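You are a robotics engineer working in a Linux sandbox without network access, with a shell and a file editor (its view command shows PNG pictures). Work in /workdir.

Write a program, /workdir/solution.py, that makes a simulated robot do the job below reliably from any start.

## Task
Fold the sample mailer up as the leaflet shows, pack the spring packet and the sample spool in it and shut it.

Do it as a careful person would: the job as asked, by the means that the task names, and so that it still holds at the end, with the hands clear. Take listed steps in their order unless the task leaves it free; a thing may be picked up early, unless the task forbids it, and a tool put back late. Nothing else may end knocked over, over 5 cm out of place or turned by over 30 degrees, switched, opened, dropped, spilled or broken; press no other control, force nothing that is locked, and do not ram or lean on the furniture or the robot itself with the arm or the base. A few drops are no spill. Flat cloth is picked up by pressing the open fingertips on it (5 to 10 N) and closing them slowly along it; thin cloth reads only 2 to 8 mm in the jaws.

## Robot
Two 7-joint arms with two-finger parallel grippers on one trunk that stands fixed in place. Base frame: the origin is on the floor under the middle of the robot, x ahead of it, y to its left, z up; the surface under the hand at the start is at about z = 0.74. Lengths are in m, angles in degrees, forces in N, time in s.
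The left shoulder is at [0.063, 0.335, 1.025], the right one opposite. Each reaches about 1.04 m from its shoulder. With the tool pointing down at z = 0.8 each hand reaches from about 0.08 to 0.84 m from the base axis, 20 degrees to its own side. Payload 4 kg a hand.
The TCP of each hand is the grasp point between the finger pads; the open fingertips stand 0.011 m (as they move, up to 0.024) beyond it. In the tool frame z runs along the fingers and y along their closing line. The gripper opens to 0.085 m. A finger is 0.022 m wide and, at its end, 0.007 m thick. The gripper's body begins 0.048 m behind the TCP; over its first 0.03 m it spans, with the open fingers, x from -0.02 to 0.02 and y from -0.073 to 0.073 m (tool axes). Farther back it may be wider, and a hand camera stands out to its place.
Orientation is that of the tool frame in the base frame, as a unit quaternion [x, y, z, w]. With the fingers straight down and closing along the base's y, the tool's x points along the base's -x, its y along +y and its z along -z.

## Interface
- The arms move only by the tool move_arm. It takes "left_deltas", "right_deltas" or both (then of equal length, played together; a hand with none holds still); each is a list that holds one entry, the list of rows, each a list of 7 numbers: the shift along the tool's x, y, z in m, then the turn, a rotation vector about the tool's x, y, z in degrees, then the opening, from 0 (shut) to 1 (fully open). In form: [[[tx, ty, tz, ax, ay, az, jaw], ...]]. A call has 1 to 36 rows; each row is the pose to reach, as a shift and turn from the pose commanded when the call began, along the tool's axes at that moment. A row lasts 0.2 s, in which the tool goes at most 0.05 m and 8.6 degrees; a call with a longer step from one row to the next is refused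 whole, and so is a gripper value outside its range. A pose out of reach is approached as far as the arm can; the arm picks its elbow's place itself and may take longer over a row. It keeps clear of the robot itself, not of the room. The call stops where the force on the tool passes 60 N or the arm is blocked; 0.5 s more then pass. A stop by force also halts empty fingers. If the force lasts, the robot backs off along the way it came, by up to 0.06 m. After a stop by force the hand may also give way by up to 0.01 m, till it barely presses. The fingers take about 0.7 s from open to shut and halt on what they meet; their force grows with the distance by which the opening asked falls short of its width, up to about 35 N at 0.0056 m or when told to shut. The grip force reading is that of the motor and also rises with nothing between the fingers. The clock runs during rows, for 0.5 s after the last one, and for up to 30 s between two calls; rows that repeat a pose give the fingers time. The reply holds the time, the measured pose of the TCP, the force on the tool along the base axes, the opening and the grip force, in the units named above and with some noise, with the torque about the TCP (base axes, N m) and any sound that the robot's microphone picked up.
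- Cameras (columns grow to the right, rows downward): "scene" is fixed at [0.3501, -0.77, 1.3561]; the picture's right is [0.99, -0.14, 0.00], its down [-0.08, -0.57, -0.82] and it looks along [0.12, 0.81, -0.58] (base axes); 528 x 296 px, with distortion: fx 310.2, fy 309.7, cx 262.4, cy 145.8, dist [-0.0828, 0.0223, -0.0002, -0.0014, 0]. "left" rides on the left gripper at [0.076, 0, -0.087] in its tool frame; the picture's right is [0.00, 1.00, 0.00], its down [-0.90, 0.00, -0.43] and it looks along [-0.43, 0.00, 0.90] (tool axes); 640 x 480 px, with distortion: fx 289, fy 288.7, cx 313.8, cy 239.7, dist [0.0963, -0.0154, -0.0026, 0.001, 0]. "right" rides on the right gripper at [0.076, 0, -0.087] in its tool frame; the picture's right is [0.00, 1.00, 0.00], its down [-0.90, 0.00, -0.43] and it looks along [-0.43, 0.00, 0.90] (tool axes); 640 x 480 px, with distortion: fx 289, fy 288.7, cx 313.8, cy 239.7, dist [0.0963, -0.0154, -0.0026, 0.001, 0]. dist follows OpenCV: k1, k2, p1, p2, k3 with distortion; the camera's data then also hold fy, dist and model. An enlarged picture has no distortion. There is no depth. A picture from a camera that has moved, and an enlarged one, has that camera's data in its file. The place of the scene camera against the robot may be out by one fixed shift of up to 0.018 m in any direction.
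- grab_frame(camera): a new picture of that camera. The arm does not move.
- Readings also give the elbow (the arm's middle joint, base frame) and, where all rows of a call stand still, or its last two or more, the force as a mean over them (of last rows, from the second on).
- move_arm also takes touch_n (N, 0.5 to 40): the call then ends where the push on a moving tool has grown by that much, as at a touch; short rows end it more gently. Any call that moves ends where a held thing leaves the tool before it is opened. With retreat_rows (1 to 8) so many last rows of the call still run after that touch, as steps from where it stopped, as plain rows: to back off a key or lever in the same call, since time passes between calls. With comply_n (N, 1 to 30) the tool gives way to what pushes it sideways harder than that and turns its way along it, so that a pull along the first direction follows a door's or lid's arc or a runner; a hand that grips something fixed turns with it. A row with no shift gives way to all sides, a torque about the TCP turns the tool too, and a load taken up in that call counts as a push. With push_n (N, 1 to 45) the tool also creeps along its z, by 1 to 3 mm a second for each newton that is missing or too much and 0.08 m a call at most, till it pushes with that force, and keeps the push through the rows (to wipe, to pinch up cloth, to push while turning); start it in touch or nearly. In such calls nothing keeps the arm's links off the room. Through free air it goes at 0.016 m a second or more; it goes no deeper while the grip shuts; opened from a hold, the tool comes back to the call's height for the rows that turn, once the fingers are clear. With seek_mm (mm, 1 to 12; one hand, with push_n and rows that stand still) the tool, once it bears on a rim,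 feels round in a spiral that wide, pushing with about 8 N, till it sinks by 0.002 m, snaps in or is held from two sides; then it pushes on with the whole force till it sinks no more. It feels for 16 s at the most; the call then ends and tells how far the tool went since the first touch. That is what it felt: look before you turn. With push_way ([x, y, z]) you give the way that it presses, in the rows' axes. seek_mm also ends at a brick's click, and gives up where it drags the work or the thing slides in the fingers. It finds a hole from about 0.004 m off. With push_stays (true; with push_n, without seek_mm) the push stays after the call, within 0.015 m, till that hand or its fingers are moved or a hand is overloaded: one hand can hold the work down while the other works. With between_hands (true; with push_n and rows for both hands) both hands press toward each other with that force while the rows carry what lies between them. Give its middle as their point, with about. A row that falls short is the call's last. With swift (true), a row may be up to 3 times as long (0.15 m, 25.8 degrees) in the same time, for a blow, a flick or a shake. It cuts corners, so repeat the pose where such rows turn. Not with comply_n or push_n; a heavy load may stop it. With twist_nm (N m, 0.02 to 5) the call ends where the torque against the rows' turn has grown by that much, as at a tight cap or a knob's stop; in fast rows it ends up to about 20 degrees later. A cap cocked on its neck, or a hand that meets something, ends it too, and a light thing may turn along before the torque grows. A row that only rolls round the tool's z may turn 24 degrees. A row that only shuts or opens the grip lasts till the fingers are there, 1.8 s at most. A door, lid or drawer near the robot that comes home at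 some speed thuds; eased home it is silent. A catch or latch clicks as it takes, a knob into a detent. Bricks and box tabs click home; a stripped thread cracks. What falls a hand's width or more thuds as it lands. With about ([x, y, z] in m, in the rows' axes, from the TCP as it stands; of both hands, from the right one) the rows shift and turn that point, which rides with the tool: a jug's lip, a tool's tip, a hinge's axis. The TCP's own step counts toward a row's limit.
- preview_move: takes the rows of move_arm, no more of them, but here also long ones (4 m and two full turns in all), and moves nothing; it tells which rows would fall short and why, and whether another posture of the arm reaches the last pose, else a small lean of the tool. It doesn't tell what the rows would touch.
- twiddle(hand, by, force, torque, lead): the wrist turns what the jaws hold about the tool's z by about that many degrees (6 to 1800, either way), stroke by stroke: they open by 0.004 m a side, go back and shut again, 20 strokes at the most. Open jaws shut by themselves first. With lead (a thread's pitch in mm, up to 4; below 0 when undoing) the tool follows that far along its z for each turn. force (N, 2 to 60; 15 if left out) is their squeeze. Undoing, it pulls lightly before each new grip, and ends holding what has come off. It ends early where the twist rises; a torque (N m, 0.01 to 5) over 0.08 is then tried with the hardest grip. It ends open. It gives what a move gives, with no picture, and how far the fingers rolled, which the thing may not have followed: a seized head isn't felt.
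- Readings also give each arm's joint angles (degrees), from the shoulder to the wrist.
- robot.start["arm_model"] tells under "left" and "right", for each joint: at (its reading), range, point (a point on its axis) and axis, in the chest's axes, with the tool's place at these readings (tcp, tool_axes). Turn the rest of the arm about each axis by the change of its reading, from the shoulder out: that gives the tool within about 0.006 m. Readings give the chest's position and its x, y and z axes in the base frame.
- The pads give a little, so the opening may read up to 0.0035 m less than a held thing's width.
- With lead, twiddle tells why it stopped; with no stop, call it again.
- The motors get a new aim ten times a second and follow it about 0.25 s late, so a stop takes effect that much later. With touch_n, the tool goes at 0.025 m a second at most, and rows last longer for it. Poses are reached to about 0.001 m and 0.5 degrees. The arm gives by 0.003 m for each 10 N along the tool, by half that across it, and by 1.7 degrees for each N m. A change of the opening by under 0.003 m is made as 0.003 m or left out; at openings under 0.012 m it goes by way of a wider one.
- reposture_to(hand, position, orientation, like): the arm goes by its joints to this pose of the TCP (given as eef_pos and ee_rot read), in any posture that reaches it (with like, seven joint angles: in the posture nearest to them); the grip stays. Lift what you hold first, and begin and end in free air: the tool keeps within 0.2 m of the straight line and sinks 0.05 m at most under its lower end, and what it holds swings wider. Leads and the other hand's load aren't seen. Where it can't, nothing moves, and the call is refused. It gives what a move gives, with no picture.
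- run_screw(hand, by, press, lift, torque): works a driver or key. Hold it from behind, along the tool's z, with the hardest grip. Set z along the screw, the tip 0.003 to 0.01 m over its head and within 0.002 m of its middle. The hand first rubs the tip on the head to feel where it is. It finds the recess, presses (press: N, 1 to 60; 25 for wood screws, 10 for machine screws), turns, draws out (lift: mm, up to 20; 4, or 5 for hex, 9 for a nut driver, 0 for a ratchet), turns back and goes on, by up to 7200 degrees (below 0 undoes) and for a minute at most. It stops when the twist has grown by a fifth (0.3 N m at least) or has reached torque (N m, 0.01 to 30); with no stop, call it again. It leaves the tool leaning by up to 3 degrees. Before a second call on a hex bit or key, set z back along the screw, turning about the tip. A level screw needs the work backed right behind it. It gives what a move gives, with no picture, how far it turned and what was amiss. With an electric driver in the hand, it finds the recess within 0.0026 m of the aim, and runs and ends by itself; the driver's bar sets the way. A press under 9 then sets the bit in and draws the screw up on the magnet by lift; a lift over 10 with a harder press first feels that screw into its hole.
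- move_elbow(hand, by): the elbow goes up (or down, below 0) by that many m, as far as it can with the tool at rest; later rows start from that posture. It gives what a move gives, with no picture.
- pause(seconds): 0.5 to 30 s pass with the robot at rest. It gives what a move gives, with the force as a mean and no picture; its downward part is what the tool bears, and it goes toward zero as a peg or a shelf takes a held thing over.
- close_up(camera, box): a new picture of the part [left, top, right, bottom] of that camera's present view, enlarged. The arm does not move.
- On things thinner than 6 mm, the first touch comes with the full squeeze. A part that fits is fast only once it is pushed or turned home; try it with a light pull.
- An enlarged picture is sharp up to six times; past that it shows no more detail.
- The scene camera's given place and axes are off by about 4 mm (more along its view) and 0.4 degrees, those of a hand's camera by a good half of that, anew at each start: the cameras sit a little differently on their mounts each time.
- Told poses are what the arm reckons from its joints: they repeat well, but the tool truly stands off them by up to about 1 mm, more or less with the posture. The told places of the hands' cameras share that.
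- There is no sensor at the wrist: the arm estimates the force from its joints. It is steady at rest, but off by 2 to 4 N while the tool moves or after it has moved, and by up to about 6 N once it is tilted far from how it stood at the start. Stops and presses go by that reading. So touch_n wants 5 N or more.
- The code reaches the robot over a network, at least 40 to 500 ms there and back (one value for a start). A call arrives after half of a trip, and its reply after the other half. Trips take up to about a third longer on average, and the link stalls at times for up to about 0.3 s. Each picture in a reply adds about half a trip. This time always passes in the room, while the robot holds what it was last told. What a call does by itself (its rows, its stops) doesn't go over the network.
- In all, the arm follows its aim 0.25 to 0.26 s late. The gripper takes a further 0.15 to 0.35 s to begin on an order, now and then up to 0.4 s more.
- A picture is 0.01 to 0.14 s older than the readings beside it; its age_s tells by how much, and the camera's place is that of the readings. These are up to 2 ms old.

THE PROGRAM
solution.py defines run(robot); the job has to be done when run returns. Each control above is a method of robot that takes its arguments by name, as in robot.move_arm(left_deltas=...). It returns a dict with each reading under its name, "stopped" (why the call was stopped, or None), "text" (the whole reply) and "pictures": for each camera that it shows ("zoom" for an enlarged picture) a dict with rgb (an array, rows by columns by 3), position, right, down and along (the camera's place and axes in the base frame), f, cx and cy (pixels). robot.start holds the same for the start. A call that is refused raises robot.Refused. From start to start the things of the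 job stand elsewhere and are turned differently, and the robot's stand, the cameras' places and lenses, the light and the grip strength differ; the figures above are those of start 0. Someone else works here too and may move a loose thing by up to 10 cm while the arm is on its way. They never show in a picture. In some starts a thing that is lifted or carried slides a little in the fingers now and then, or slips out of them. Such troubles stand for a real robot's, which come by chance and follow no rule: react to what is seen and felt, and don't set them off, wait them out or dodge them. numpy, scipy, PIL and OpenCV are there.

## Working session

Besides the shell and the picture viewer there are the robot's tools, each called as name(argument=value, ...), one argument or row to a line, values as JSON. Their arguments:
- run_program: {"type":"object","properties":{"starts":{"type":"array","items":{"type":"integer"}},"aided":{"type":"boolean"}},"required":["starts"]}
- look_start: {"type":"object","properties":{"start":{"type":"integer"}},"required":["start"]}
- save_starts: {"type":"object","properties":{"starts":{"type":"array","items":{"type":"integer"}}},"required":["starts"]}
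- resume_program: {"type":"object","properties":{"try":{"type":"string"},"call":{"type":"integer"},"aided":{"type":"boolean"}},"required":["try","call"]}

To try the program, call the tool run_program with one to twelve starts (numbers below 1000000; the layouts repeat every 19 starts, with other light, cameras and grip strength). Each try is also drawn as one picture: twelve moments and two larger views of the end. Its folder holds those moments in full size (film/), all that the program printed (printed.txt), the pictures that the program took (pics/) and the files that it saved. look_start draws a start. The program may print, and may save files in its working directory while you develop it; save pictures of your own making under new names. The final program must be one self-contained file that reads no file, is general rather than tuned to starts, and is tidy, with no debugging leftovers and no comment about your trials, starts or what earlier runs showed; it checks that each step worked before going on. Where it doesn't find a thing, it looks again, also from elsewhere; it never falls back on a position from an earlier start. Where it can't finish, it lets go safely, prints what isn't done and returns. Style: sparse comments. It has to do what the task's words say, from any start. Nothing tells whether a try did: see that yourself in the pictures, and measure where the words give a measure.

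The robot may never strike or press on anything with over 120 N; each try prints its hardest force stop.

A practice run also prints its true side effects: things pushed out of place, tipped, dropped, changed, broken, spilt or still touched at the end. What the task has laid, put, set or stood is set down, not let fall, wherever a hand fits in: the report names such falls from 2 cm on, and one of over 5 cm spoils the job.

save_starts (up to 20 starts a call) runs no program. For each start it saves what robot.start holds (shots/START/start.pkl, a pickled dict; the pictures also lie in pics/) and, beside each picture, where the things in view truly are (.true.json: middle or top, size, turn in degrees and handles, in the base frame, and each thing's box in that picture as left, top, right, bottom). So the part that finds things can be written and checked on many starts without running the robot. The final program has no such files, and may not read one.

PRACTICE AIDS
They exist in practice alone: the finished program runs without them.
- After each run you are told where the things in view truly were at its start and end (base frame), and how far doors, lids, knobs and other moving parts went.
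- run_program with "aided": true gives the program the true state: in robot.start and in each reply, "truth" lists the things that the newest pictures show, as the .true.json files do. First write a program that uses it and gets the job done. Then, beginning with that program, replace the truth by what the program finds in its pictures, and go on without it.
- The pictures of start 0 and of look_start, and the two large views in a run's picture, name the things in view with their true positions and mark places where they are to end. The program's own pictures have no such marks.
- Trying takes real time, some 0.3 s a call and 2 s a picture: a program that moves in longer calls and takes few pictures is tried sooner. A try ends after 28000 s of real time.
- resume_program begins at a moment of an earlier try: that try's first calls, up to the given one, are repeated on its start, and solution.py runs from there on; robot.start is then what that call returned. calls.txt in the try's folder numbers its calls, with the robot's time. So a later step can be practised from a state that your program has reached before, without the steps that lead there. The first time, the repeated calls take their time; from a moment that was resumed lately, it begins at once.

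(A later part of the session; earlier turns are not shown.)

```bash
cd /workdir; wc -l dev/*.py | tail -50
```

```text
    15 dev/lay.py
    74 dev/model.py
     9 dev/mont.py
   176 dev/p_arms.py
   276 dev/p_eyes.py
   585 dev/p_fold.py
   269 dev/p_fold_anchor.py
   183 dev/p_fold_old.py
   308 dev/p_fold_v3.py
   456 dev/p_fold_v4.py
   475 dev/p_fold_v5.py
   554 dev/p_fold_v6.py
   588 dev/p_fold_v7.py
    31 dev/p_model.py
     4 dev/p_noeyes.py
    16 dev/p_run.py
     5 dev/rep.py
     5 dev/rm.py
    12 dev/show.py
    52 dev/sim.py
    19 dev/sum.py
    11 dev/t1.py
     6 dev/t10.py
     2 dev/t2.py
     3 dev/t3.py
     4 dev/t4.py
     3 dev/t5.py
     3 dev/t6.py
     2 dev/t7.py
     3 dev/t8.py
     9 dev/t9.py
    25 dev/v1.py
     6 dev/v10.py
    27 dev/v11.py
     6 dev/v12.py
    20 dev/v13.py
    10 dev/v14.py
     7 dev/v15.py
     6 dev/v16.py
    19 dev/v17.py
    10 dev/v2.py
    16 dev/v3.py
    18 dev/v4.py
    18 dev/v5.py
    21 dev/v6.py
    23 dev/v7.py
     7 dev/v8.py
    10 dev/v9.py
    17 dev/vis.py
  8380 total
```

View /workdir/runs/057_start117/film.png

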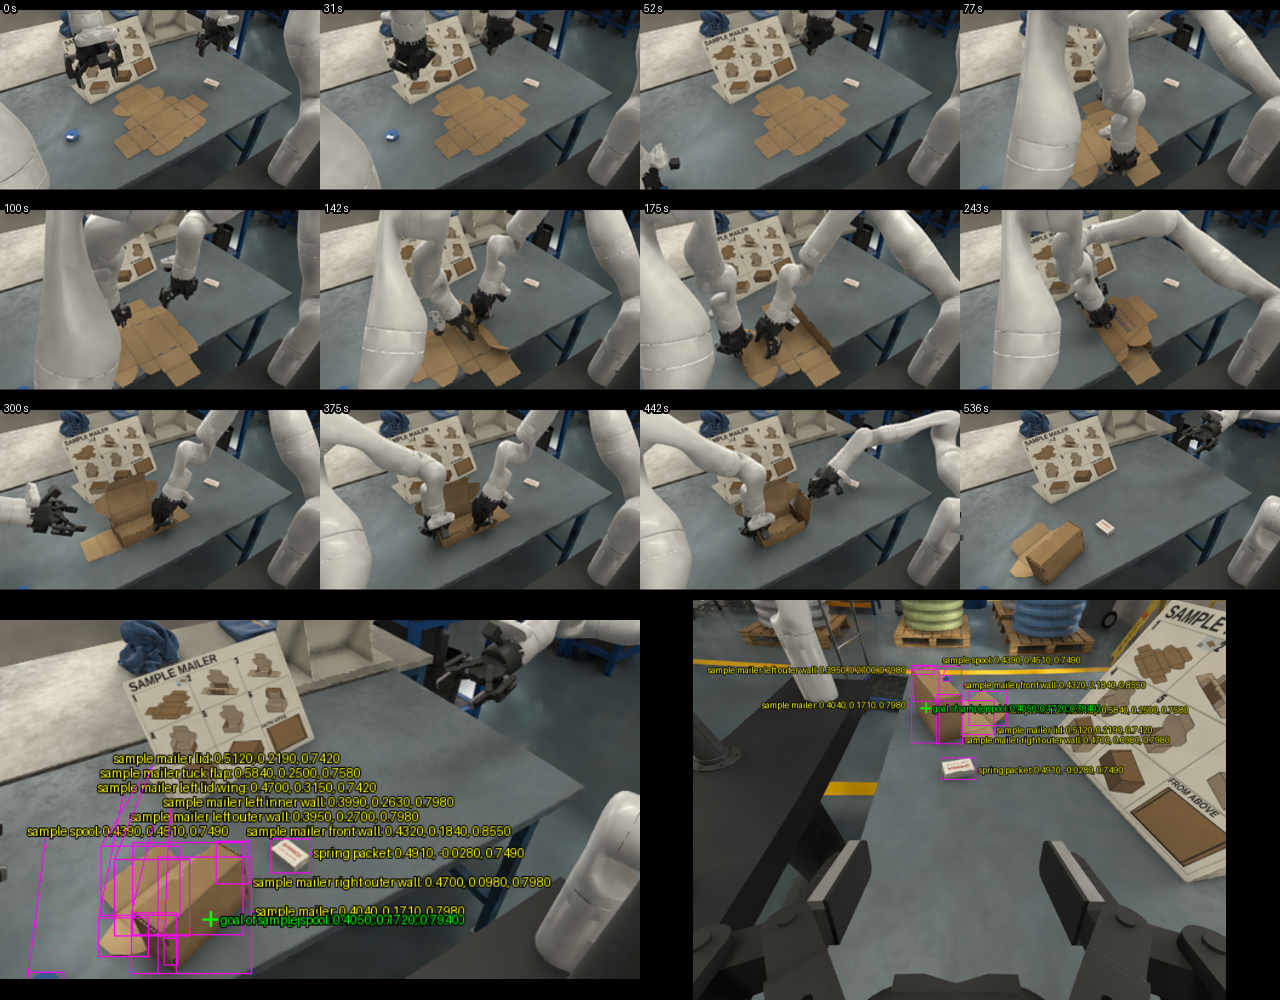

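```bash
cd /workdir; cat dev/p_fold.py
```

```text
PARKING = {PACKET: (450, 540), SPOOL: (450, 440)}
FRONT_GRIP = way(-40, -58.3, 33, 180, (-25, -3), 50, MID)
WALL_GRIP = way(-90, -8, 9, -90, (0, -5), 30, MID)
CORNER_GRIP = way(-51, -58, 63, 0, (-58, 0), 16, MID)
FRONT_TILT = way(-40, -58.3, 61, 180, (-28, -3), 0, MID)
WALL_TILT = way(-92, -8, 11, -90, (-9, -5), 0, 8)
FLAP_VIEW = way(200, -20, 190, 180, (55, 0), 85)
BOX_VIEW = way(200, -20, 190, 180, (68, 0), 85)
SHUT_VIEW = way(190, 0, 80, 90, (60, 0), 85)


def press(x, y, az, lean, depth, top=90, drag=(0, 0)):
    low = 3 + 11 * sin(np.hypot(*lean))
    return [way(x, y, top, az, lean, 85), way(x, y, low + 6, az, lean, 85, 25),
            way(x + drag[0], y + drag[1], low - depth, az, lean, 85, SLOW)]


def edge_lift(hinge, out, length, az):
    """Shut fingers bear on a flap's edge and take it up by friction: the approach and the stroke."""
    def arc(angle, inset, speed=SLOW):
        reach = length - inset
        return way(*(np.array(hinge) + np.array(out) * (11 + reach * cos(angle))),
                   reach * sin(angle) + 0.1 * max(inset, 0) - 2, az, speed=speed)
    return ([backed(arc(0, -8, FAST), 94), backed(arc(0, -8, FAST), 14), arc(0, -8, 8)],
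            [arc(0, 19), arc(25, 19), arc(45, 13), arc(62, 7), arc(45, -12, MID), arc(3, -12, MID)])


def on_wall(end, angle, reach=52, lean=18, off=5, sink=0, speed=MID):
    return way(-25, end * (56.5 + reach * cos(angle) + off * sin(angle)), 1.4 + reach * sin(angle) - off * cos(angle) - sink,
               225 - 45 * end, (0, end * lean), speed=speed)


def lid_lines(rise, bend):
    """Seen from the side: the tuck's crease and the directions of the lid and the tuck."""
    lid, tuck = (np.array([-cos(a), sin(a)]) for a in (rise, rise - bend))
    return [56.5, 64.4] + 109.7 * lid, lid, tuck


def astride(rise, bend, x=52, slack=2, speed=8, shift=0):
    """Jaws from the side over the tuck's crease, one pad's edge on the lid and one on the tuck."""
    crease, lid, tuck = lid_lines(rise, bend)
    a, b = crease - (45 - shift) * lid, crease + (38 + shift) * tuck
    slope = np.degrees(np.arctan2(b[1] - a[1], a[0] - b[0]))
    y, z = (a + b) / 2 + 12 * np.array([sin(slope), cos(slope)])
    return way(x, y, z - 1, 180 - slope, (83, 0), min(85, np.linalg.norm(a - b) + slack), speed)


class Job:
    """Moves are written in the mailer's frame with the right hand as the main one, and mirrored for the left."""

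    def __init__(self, robot):
        self.arms = Arms(robot)
        self.eyes = Eyes(self.arms)
        self.place = None
        self.angles = dict.fromkeys(PANELS, 0.)
        self.items = dict.fromkeys(WIDTH)
        self.doubted = np.zeros(3)
        self.side = RIGHT
        self.grip = None

    def note(self, tag):
        pass

    def own(self, *panels):
        return [f'{NAME[self.side]} {panel}' for panel in panels]

    def least(self, *panels):
        return min(self.angles[panel] for panel in self.own(*panels))

    def rolled(self):
        return self.least('top') > 20

    def to_table(self, w, place=None):
        place = self.place if place is None else place
        w = mirrored(w) if self.side == LEFT else w.copy()
        spin = turn([0, 0, place[2]])[:2, :2]
        w[:2], w[3], w[4:6] = place[:2] + spin @ w[:2], w[3] + place[2], spin @ w[4:6]
        return w

    def go(self, main=(), other=(), place=None, **options):
        self.arms.move({hand: [self.to_table(w, place) for w in path]
                        for hand, path in ((self.side, main), (-self.side, other)) if path}, **options)

    def near(self, place, distance, angle):
        return np.hypot(*(self.place - place)[:2]) < distance and abs(wrap(self.place[2] - place[2])) < angle

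    def until(self, done, act, look, trouble, tries=4):
        for attempt in range(tries):
            if done():
                return
            try:
                act(attempt)
            except Upset as e:
                self.note(f'UPSET {e}')
                self.let_go(*([self.side] if self.grip is not None else NAME))
            look()
        if trouble and not done():
            raise Failed(trouble)

    def let_go(self, *hands, by=24):
        opened = {hand: jaws(self.arms.at[hand], min(85, self.arms.at[hand][6] + by), 25) for hand in hands}
        self.arms.move({hand: [w] * 3 + [backed(w, 125)] for hand, w in opened.items()})

    # Looking

    def look(self, hands, panels=()):
        panels = [panel for panel in panels if panel != 'back' or self.angles[panel] != 90]
        for attempt in range(3):
            if attempt:
                self.arms.move({hand: [backed(self.arms.at[hand], 45)] for hand in hands})
            quality, place, angles = find_mailer(self.eyes.pictures(hands), self.place, self.angles, panels)
            if quality > 0.5 - 0.08 * attempt:
                self.place, self.angles = place, angles
                return
        raise Failed('the mailer could not be found')

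    def doubt(self, place):
        """Calls off a reach for something that seems to have gone, unless it was found there again after the last doubt."""
        if np.hypot(*(place - self.doubted)[:2]) > 4:
            self.doubted = place
            raise Upset('it has been moved')

    def confirm(self, *hands):
        if match(self.eyes.pictures(hands), self.place, self.angles, 20) < 0.45:
            self.doubt(self.place)

    def survey(self, spread=130):
        self.arms.move({h: [way(spread * h, 480, 320, 90, (0, -17))] for h in NAME})

    def survey_across(self, *panels):
        self.arms.move({h: [np.r_[self.arms.at[h][:2], 240, self.arms.at[h][3:7], FAST], way(140 * h, 435, 280, 90 - 90 * h, gap=85)]
                        for h in NAME})
        self.arms.unwind()
        self.look(NAME, panels)

    def survey_sides(self):
        self.go([BOX_VIEW], [mirrored(BOX_VIEW)], place=self.place * [1, 1, 0])
        self.look(NAME, ('back', 'lid', 'tuck'))

    def view(self, *panels):
        """Looks with the main hand, and renews the other hand's grip if the mailer is not where it should hold it."""
        for _ in range(4):
            self.go([BOX_VIEW if self.rolled() else FLAP_VIEW], place=WORK)
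            before = self.place
            self.look([self.side], ('back',) + panels)
            if self.near(before, 6, 2):
                self.place = before + 0.4 * (self.place - before)
            if self.arms.gap(-self.side) > 1.5 and self.near(WORK, 8, 4):
                return
            self.let_go(-self.side)
            self.take(self.grip)
        raise Failed('the mailer could not be held')

    # Getting ready

    def home(self, hand):
        self.arms.repose(hand, way(220 * hand, 520, 300, 90, (0, -15), 85))

    def clear_table(self):
        for hand in NAME:
            self.home(hand)
        for item in WIDTH:
            self.seek(item)
            self.until(lambda: abs(self.items[item][0]) > 400, lambda _: self.park(item), lambda: self.seek(item),
                       f'the {item} could not be moved aside', 6)
        self.survey()
        self.look(NAME)

    def lay_across(self):
        self.side = RIGHT if wrap(self.place[2]) < 0 else LEFT
        goal = np.array([-45. * self.side, 435, -90 * self.side])
        self.until(lambda: self.near(goal, 15, 5), lambda _: self.turn_blank(goal), self.survey_across,
                   'the flat mailer could not be turned')

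    def turn_blank(self, goal):
        begin = self.place

        def corner(place, sx, sy, out=0, z=0, az=0, speed=FAST):
            x, y, _ = turn([0, 0, place[2]]) @ [sx * (153 + out), sy * (64.5 + out), 0]
            return way(place[0] + x, place[1] + y, z, az + place[2], speed=speed)

        def reach(sx):
            return max(np.hypot(*(corner(begin, h * sx, h * self.side)[:2] - [335 * h, 63])) for h in NAME)

        def cage(*steps):
            self.arms.move({h: [corner(place, h * sx, h * self.side, out, z, az, v) for place, out, z, v in steps] for h in NAME})
        sx = min((1, -1), key=reach)
        middle = (begin[2] + goal[2]) / 2
        az = 90 + wrap(middle - 90, 180) - middle
        cage((begin, 12, 70, FAST), (begin, 12, 12, FAST), (begin, 12, -1.5, 6))
        self.confirm(*NAME)
        cage((begin, -0.5, -1.5, 4), *[(begin + (goal - begin) * k / 16, -0.5, -1.5, 25) for k in range(1, 17)])
        self.place = goal
        cage((goal, 6, 0.5, 5), (goal, 6, 90, FAST))
        self.arms.move({h: [way(200 * h, 435, 160, 90 - 45 * h)] for h in NAME})
        self.note('turned')

    def calibrate(self):
        """Three views of the flat mailer tell how the cameras sit on their mounts."""
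        mounts = list(self.eyes.mounts.values())
        for _ in range(2):
            pictures = []
            for w in (FLAP_VIEW, way(130, -70, 140, 90, (0, -10), 85), way(140, -65, 280, 0, gap=85)):
                self.go([w], [mirrored(w)], place=WORK)
                pictures += self.eyes.pictures(NAME)
            self.arms.unwind()
            self.place, _ = refine(pictures, self.place, self.angles, mounts=mounts)
            if min(match([picture], self.place, self.angles) for picture in pictures) > 0.4:
                return
            for mount in mounts:
                mount[:] = 0
            self.look(NAME)
        raise Failed('the cameras do not agree on the mailer')

    # The packet and the spool

    def approach(self, x, heading=None):
        """The hand for an item and the hand's heading, which keeps the camera off the folded mailer."""
        hand = RIGHT if x > (self.place[0] if self.rolled() else 0) else LEFT
        swing = 170 if self.rolled() and abs(x - self.place[0]) < 290 else 60
        if heading is None:
            return hand, 90 + swing * hand
        middle = 90 + min(swing, 112) * hand
        return hand, middle + wrap(heading - middle, 180)

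    def crowding(self, item):
        """By how much the folded mailer stands too close to the item for an open hand."""
        if not self.rolled():
            return 0
        x, y, _ = self.items[item] - self.place
        return max(0, 215 + np.clip(y, 0, 70) - abs(x))

    def make_room(self, item):
        self.survey_sides()
        self.side, _ = self.approach(self.items[item][0])
        self.take(CORNER_GRIP, self.place * [1, 1, 0] - [self.side * (self.crowding(item) + 25), 0, 0])

    def seek(self, item):
        """Finds the item from above the table, then from close by."""
        for spread in (130, 130, 320, 220, 420):
            if self.items[item] is None:
                self.survey(spread)
                self.items[item] = find_item(self.eyes.pictures(NAME), item, WORK, 640)
            if self.items[item] is not None:
                if self.packed(item):
                    return
                self.until(lambda: not self.crowding(item), lambda _: self.make_room(item), self.release,
                           f'the {item} lies too close to the mailer')
                x, y, _ = self.items[item]
                hand, az = self.approach(x)
                hover = way(x - 23 * cos(az), y - 23 * sin(az), 130, az, gap=85)
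                self.arms.move({hand: [backed(hover, max(0, self.arms.at[hand][2] - 150)), hover]})
                self.items[item] = place = find_item(self.eyes.pictures([hand]), item, (x, y), 180)
                if place is not None and np.hypot(place[0] - x, place[1] - y) < 45 and not self.crowding(item):
                    return
        raise Failed(f'the {item} could not be found')

    def pick(self, item, lean=0):
        def at(z, gap, speed=MID):
            return way(x, y, z + lean / 5, az, (lean * cos(az), lean * sin(az)), gap, speed)
        x, y, heading = self.items[item]
        self.side, az = self.approach(x, heading if item == PACKET else None)
        self.arms.move({self.side: [at(36, 80, FAST)]})
        place = find_item(self.eyes.pictures([self.side]), item, (x, y), 45, 0.4)
        if place is None or np.hypot(place[0] - x, place[1] - y) > 10:
            self.doubt(self.items[item])
        self.arms.move({self.side: [at(3, 80)] + [at(3, SQUEEZE[item])] * 3})
        self.note('picked')
        self.carry(item, [at(20, SQUEEZE[item])])

    def carry(self, item, path):
        if self.arms.gap(self.side) < SQUEEZE[item] + 1.8:
            raise Upset('nothing between the fingers')
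        self.arms.move({self.side: path}, carrying=True)

    def park(self, item):
        def at(z, speed):
            return way(PARKING[item][0] * self.side, PARKING[item][1], z, 90 + 90 * self.side, gap=SQUEEZE[item], speed=speed)
        self.pick(item)
        self.carry(item, [at(20, 25), at(3, SLOW)])
        self.items[item] = at(3, SLOW)[[0, 1, 3]]
        self.let_go(self.side, by=35)

    def packed(self, item):
        if not self.rolled() or self.items[item] is None:
            return False
        x, y, _ = turn([0, 0, -self.place[2]]) @ [*(self.items[item][:2] - self.place[:2]), 0]
        return abs(x) < 75 and abs(y) < 45

    def put_in(self, item):
        def at(y, z, speed=MID, gap=SQUEEZE[item]):
            return way(59 - WIDTH[item] / 2 - z / 6, y, z, 270, (-11, -14), gap, speed)

        def beside(x, z):
            return way(x, -12, z, 270, (0, -14), SQUEEZE[item], 25)
        self.seek(item)
        if self.packed(item):
            return
        self.pick(item, 14)
        self.carry(item, [self.to_table(beside(230, 23))])
        self.look([-self.side])
        self.carry(item, [self.to_table(w) for w in (beside(170, 23), beside(145, 80), at(-12, 80, 25), at(0, 40), at(4, 13, SLOW))])
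        self.note('lowered')
        self.go([at(4, 12, gap=WIDTH[item] + 9)] * 4 + [at(-14, 90, gap=WIDTH[item] + 9), way(135, -25, 180, 270, gap=85)])

    def pack(self):
        def look():
            self.survey_sides()
            place = find_item(self.eyes.pictures(NAME), item, self.place, 80)
            if place is not None:
                self.items[item] = place
        self.release()
        for item in WIDTH:
            self.until(lambda: self.packed(item), lambda _: self.put_in(item), look, f'the {item} could not be put in', 7)

    # Front and back wall

    def raise_front(self, attempt):
        ready, lift = edge_lift((-30, -56.5), (0, -1), 63, 270)
        self.go(press(-30, 22, 90, (0, 22), 22.5, drag=(4, -6)), ready)
        self.confirm(-self.side)
        if self.angles['front'] < 18:
            self.go(other=lift)
            self.note('lifted')
        sink = 9 if self.angles['front'] > 70 else 5
        self.go(other=[way(-30, y, z, 270, (0, -18), speed=v) for y, z, v in ((-132, 5, MID), (-110, 18, 8), (-72, 34, MID))]
                + [on_wall(-1, 120), on_wall(-1, 148, speed=8), on_wall(-1, 148, sink=sink)])
        self.arms.wait(12)
        self.note('over')
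        self.go(other=[on_wall(-1, a) for a in (120, 95, 70)] + [way(-30, -110, 85, 270, (0, -18))])
        self.note('front')

    def crease_back(self, attempt):
        """Pulls the back wall up by the tuck flap, as the wall itself offers no free edge."""
        def swing(angle, gap=0, up=0):
            return way(0, 56.5 + 174.5 * cos(angle), 27 + up + 174.5 * sin(angle), 180, gap=gap, speed=25)
        ready, lift = edge_lift((0, 229.2), (0, 1), 57, 90)
        self.go(ready)
        self.go(other=[way(0, 60, 110, 270, (0, -18), 85)] + press(0, 145, 270, (0, -28), 23, 50, drag=(4, 6)))
        self.confirm(self.side)
        if self.angles['tuck'] < 18:
            self.go(lift)
            self.note('tuck')
        self.go([way(0, 315, 45, 90), way(0, 262, 45, 180, gap=70), way(0, 262, 2, 180, gap=70, speed=MID),
                 way(0, 247, 4, 180, gap=70, speed=8), way(0, 232, 20, 180, gap=70, speed=8),
                 way(0, 229, 27, 180, gap=20), way(0, 229, 27, 180), way(0, 229, 27, 180)])
        self.note('pinched')
        if self.arms.gap(self.side) < 1.5:
            raise Upset('nothing between the fingers')
        self.go(other=[way(0, 145, 25, 270, (0, -28), 85, MID)] + press(0, 0, 270, (0, -15), 17, 25))
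        self.go([swing(a) for a in range(10, 81, 10)])
        self.arms.wait(8)
        self.go([swing(a) for a in (70, 60, 50, 42)])
        self.note('raised')
        self.go([swing(42, 60), swing(42, 60, 40)], [way(0, 0, 30, 270, (0, -15), 85, MID), way(0, 0, 75, 270, (0, -15), 85)])

    def raise_back(self, attempt):
        self.go([way(0, 290, 215, 180, (0, 25))], [way(-192, 20, z, 180, (-8, 0), 50, v) for z, v in ((125, FAST), (25, MID))]
                + press(-192, 0, 180, (-8, 0), 24, 16))
        self.confirm(-self.side)
        sink = 14 if self.angles['back'] > 70 else 10
        self.go([way(-25, 280, 65, 180, (0, 55))]
                + [on_wall(1, *k, speed=16) for k in ((28, 150, 55, 10), (50, 135, 55, 10), (70, 110, 50, 10), (90, 80, 45, 8), (120, 52, 30))]
                + [on_wall(1, 146, speed=8), on_wall(1, 148, sink=sink, speed=SLOW)])
        self.arms.wait(20)
        self.note('over')
        self.go([on_wall(1, 120, 52, 30), on_wall(1, 90, 70, 45, 10), on_wall(1, 50, 120, 55)])
        self.note('back')

    def raise_walls(self):
        def look(*more):
            self.survey_across(*more, 'front', 'back', 'tuck', 'left front ear', 'right front ear', 'left back ear', 'right back ear')
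            # Just creased, the mailer may rock over onto its lid; the next press brings the base down again.
            self.angles.update(back=self.angles['back'] + self.angles['base'], base=0.)
        self.until(lambda: self.angles['front'] > 75, self.raise_front, look, 'the front wall did not come up', 5)
        self.until(lambda: self.angles['front'] > 85, self.raise_front, look, None, 1)
        self.until(lambda: self.angles['back'] > 20, self.crease_back, lambda: look('base'), 'the back wall could not be creased', 5)
        self.until(lambda: self.angles['back'] > 75, self.raise_back, look, 'the back wall did not come up')
        self.until(lambda: self.angles['back'] > 85, self.raise_back, look, None, 1)

    # Side walls

    def take(self, grip, goal=WORK):
        """The other hand takes hold of the mailer, over from the main hand if that has it, and draws it to the goal."""
        self.grip = grip
        shut = jaws(grip, 0, 25)
        self.go(other=[backed(jaws(grip, grip[6], FAST), 85), grip] + [shut] * 3)
        if self.arms.at[self.side][6] == 0:
            self.let_go(self.side)
        if self.arms.gap(-self.side) > 1.5:
            count = 1 if self.near(goal, 10, 5) else 12
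            self.arms.move({-self.side: [self.to_table(shut, self.place + (goal - self.place) * (k + 1) / count) for k in range(count)]})
            self.place = goal
        self.note('taken')

    def release(self):
        self.let_go(-self.side)
        self.grip = None
        self.survey_sides()

    def change_hands(self, grip):
        self.side = -self.side
        self.take(grip)

    def fold_ears(self, attempt):
        def at(x, y, gap=50, speed=FAST, z=20):
            return way(x, end * (y + gap / 2), z, 180, (40 + z, 0), gap, speed)
        for end, ear in ((1, 'back ear'), (-1, 'front ear')):
            if self.least(ear) < 55:
                self.go([at(170, 100, 10, z=35), at(128, 100), at(128, 55, speed=10), at(116, 34, speed=8), at(92, 26, speed=8, z=24),
                         at(68, 32, speed=8, z=31)] + dwell(at(68, 52, 12, z=31), 3))
                self.note('ear')
                self.go([at(72, 34, z=31), at(120, 34, speed=MID, z=30), at(170, 34, z=30)])

    def crease_side(self, attempt):
        """The holder tilts the mailer, so that a finger gets under the side flap and bends it up."""
        def at(x, y, z, lean=55, speed=MID):
            return way(x, y, z, 270, (lean, 0), 0, speed)
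        self.go([at(255, -20, 60, speed=FAST), at(245, -20, 11, speed=FAST)],
                [FRONT_TILT if self.grip is FRONT_GRIP else WALL_TILT], place=WORK)
        self.go([at(208, -20, 9)])
        self.note('under')
        self.go(other=[jaws(self.grip, 0)], place=WORK)
        self.go([self.on_side(a) for a in (20, 40, 60, 75, 60, 40)] + [at(215, -20, 55)])

    @staticmethod
    def on_side(angle):
        reach = min(112, 126 - 0.35 * angle)
        return way(95 + reach * cos(angle) + 7 * sin(angle), angle / 5 - 20, reach * sin(angle) - 6 * cos(angle), 270, (50, 0), 0, MID)

    def square_back(self):
        def at(x, gap, speed=FAST):
            return way(x, 61, 128, 180, (75, 0), gap, speed)
        self.go([at(175, 60), at(120, 60), at(120, 20)] + dwell(at(120, 4), 5) + dwell(at(120, 40), 3) + [at(230, 40)])

    def roll_side(self, attempt):
        def at(x, z, lean, gap, speed=4):
            return fork(x, -4, z, 270, (lean, -5), gap, speed)

        def astride_wall(z, gap, lean=0):
            return way(min(90, 94.5 - gap / 2) - lean / 4, -8, z, 270, (lean, -5), gap, 2)

        def palm(z, gap):
            return way(89, 20, z, 270, (0, -30), gap, SLOW)
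        self.square_back()
        self.note('square')
        if self.rolled():
            self.go([at(175, 98, 60, 80, FAST), at(100, 98, 55, 75, 10), at(76, 88, 45, 62, 8)])
        else:
            self.go([way(230, -20, 50, 270, (55, 0))] + [self.on_side(a) for a in (22, 40, 60, 75)])
            self.go([at(104, 94, 40, 50, 10), at(84, 91, 40, 50, 8)])
        self.angles.update(dict.fromkeys(self.own('outer', 'top', 'inner', 'front ear', 'back ear'), 90.))
        self.go([at(72, 79, 35, 50), at(69, 66, 30, 45), at(69, 56, 30, 45)])
        self.note('flat')
        self.go([at(62, 51, 25, 42), at(62, 40, 10, 35), at(68, 25, 0, 27), at(62, 10, 0, 33)])
        self.note('down')
        squeeze = [astride_wall(10, 22)] * 2 + [astride_wall(10, 15)] * 2 + [astride_wall(10, 11)] * 3
        rock = [astride_wall(10, 0)] * 2 + [astride_wall(12, 0, 8), astride_wall(9, 0)]
        push = ([astride_wall(16, 16)] * 3 + [palm(18, 16), palm(3, 16)] + [palm(3, 11)] * 3
                + [palm(-4, 11), palm(18, 11), astride_wall(10, 11)])
        for stroke in (squeeze + rock, rock, rock):
            self.go(stroke)
            self.note('rock')
            self.go(push)
            self.note('seat')
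            if self.arms.clicks >= 2:
                break
        self.let_go(self.side, by=16)
        self.note('let go')

    def side_wall(self):
        self.view(*self.own('front ear', 'back ear'))
        self.until(lambda: self.least('front ear', 'back ear') > 55, self.fold_ears,
                   lambda: self.view(*self.own('front ear', 'back ear')), 'the ears did not fold in')
        self.until(lambda: self.least('outer') > 24, self.crease_side, lambda: self.view(*self.own('outer')),
                   'a side flap did not come up')
        self.arms.clicks = 0
        self.until(lambda: self.arms.clicks >= 2, self.roll_side,
                   lambda: self.view(*self.own('outer', 'top', 'inner') * (self.arms.clicks < 2)),
                   'the tabs of a side wall did not click home', 3)

    def side_walls(self):
        self.arms.move({self.side: [self.to_table(FLAP_VIEW, WORK)]})
        self.take(FRONT_GRIP)
        self.side_wall()
        self.change_hands(WALL_GRIP)
        self.side_wall()
        self.angles.update(front=90., back=90.)

    # The lid

    def view_lid(self):
        self.view('lid', 'tuck')

    def fold_tuck(self, attempt):
        """Only just past square: the tuck's spring against the front wall is what keeps the lid shut."""
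        def at(y, z, speed=8):
            return way(40, y, z, 55, (69, -48), 0, speed)
        self.go([way(170, -40, 230, 120, (70, -20)), at(36, 245, FAST)]
                + [at(69.5 - 57 * sin(k), 181 + 57 * cos(k)) for k in (35, 50, 70, 90)] + [at(6, 174)])
        self.note('tuck')
        self.go([at(0, 225, MID), way(170, -40, 220, 120, (70, -20), 44)])

    def fold_wing(self, attempt):
        def at(x, y, gap, speed=FAST):
            return way(x, y + gap / 2, 122, 180, (80, 0), gap, speed)
        self.go([at(175, 86, 44), at(122, 86, 44), at(122, 66, 44, 6), at(115, 40, 50, 8), at(88, 24, 55, 8), at(55, 28, 50, 8)])
        self.go([at(50, 45, 26, 6)] + dwell(at(52, 58, 0), 5))
        self.note('wing')
        self.go([at(58, 32, 50)] * 2 + [at(110, 32, 50, MID), at(170, 30, 44)])

    def fold_flaps(self):
        def wing():
            self.until(lambda: self.least('wing') > 70, self.fold_wing, lambda: self.view(*self.own('wing')),
                       'a wing of the lid did not fold')
        self.side = LEFT
        self.take(CORNER_GRIP)
        self.view_lid()
        wing()
        self.change_hands(CORNER_GRIP)
        self.view_lid()
        wing()
        self.until(lambda: self.angles['tuck'] > 44, self.fold_tuck, self.view_lid, 'the tuck flap did not fold')

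    def rise(self):
        return 180 - self.angles['back'] - self.angles['lid']

    def reopen(self):
        """Under the half-shut lid there is no room for a grip, so a fingertip holds the mailer down at first."""
        def under(rise, x=55, speed=MID):
            crease, _, tuck = lid_lines(rise, self.angles['tuck'])
            return way(x, *(crease + 25 * tuck + 12 * tuck[::-1] * [-1, 1]), 180 - (90 - rise + self.angles['tuck']) / 2, (86, 0), 0, speed)

        def on_corner(z, speed=MID):
            return way(-82, -53, z, 0, (-58, 0), 0, speed)
        rises = np.linspace(self.rise() - 3, 116, 7)
        self.go([under(rises[0], 160, FAST)], [backed(on_corner(82, FAST), 70), on_corner(82), on_corner(68, 4)])
        self.note('corner')
        self.go([under(a) for a in rises] + [under(85), under(85, 170)])
        self.note('opened')
        self.go(other=[on_corner(100)])
        self.survey_sides()
        self.take(CORNER_GRIP)
        self.view_lid()

    def close_lid(self, attempt):
        def push(z, speed=FAST):
            return way(-20, -30, z, 0, (-25, 0), 0, speed)
        if self.rise() > 25:
            if self.grip is None:
                self.reopen()
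            rise, bend = self.rise(), self.angles['tuck']
            # A tuck that has missed the mailer is flatter, and slips through the jaws for a stretch.
            shift = 10 if attempt else 0
            self.go([way(190, 20, 230, 180, (60, 0), 85)]
                    + [astride(rise + 8, bend - 4, x, speed=v, shift=shift) for x, v in ((160, FAST), (52, 25))]
                    + [astride(a, max(bend, k), shift=shift * share) for a, k, share in ((85, 55, 1), (70, 75, 1), (56, 98, 0.5)) if a < rise]
                    + [astride(47, 121)] * 3)
            self.note('half')
            self.grip = None
            self.go([astride(47, 121)] * 6 + [astride(37, 121), astride(31, 121, speed=4)],
                    [CORNER_GRIP] * 4 + [backed(jaws(CORNER_GRIP, 16, 25), 100)])
            self.note('edge')
            self.go([astride(25, 114, speed=4)], [way(-150, -60, 160, 0, (-45, 0))])
            self.note('in')
            self.go(other=[push(140), push(101, 8)])
            self.go([astride(25, 114, slack=22)] * 2 + [astride(25, 114, 105, 22, MID), way(190, -20, 150, 180, (70, 0), 85)])
            self.note('held')
        else:
            self.go(other=[push(140), push(105, MID)])
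        self.go(other=[push(64, 4)])
        self.arms.wait(5)
        self.note('pressed')
        self.go(other=[push(72, 2), push(150)])

    def shut(self):
        def look():
            self.survey_sides()
            if self.rise() < 15:
                self.go([SHUT_VIEW], [mirrored(SHUT_VIEW)])
                self.look(NAME, ['lid'])
                self.go([BOX_VIEW], [mirrored(BOX_VIEW)])
        self.until(lambda: self.rise() < 2.5, self.close_lid, look, 'the lid did not stay shut')
```

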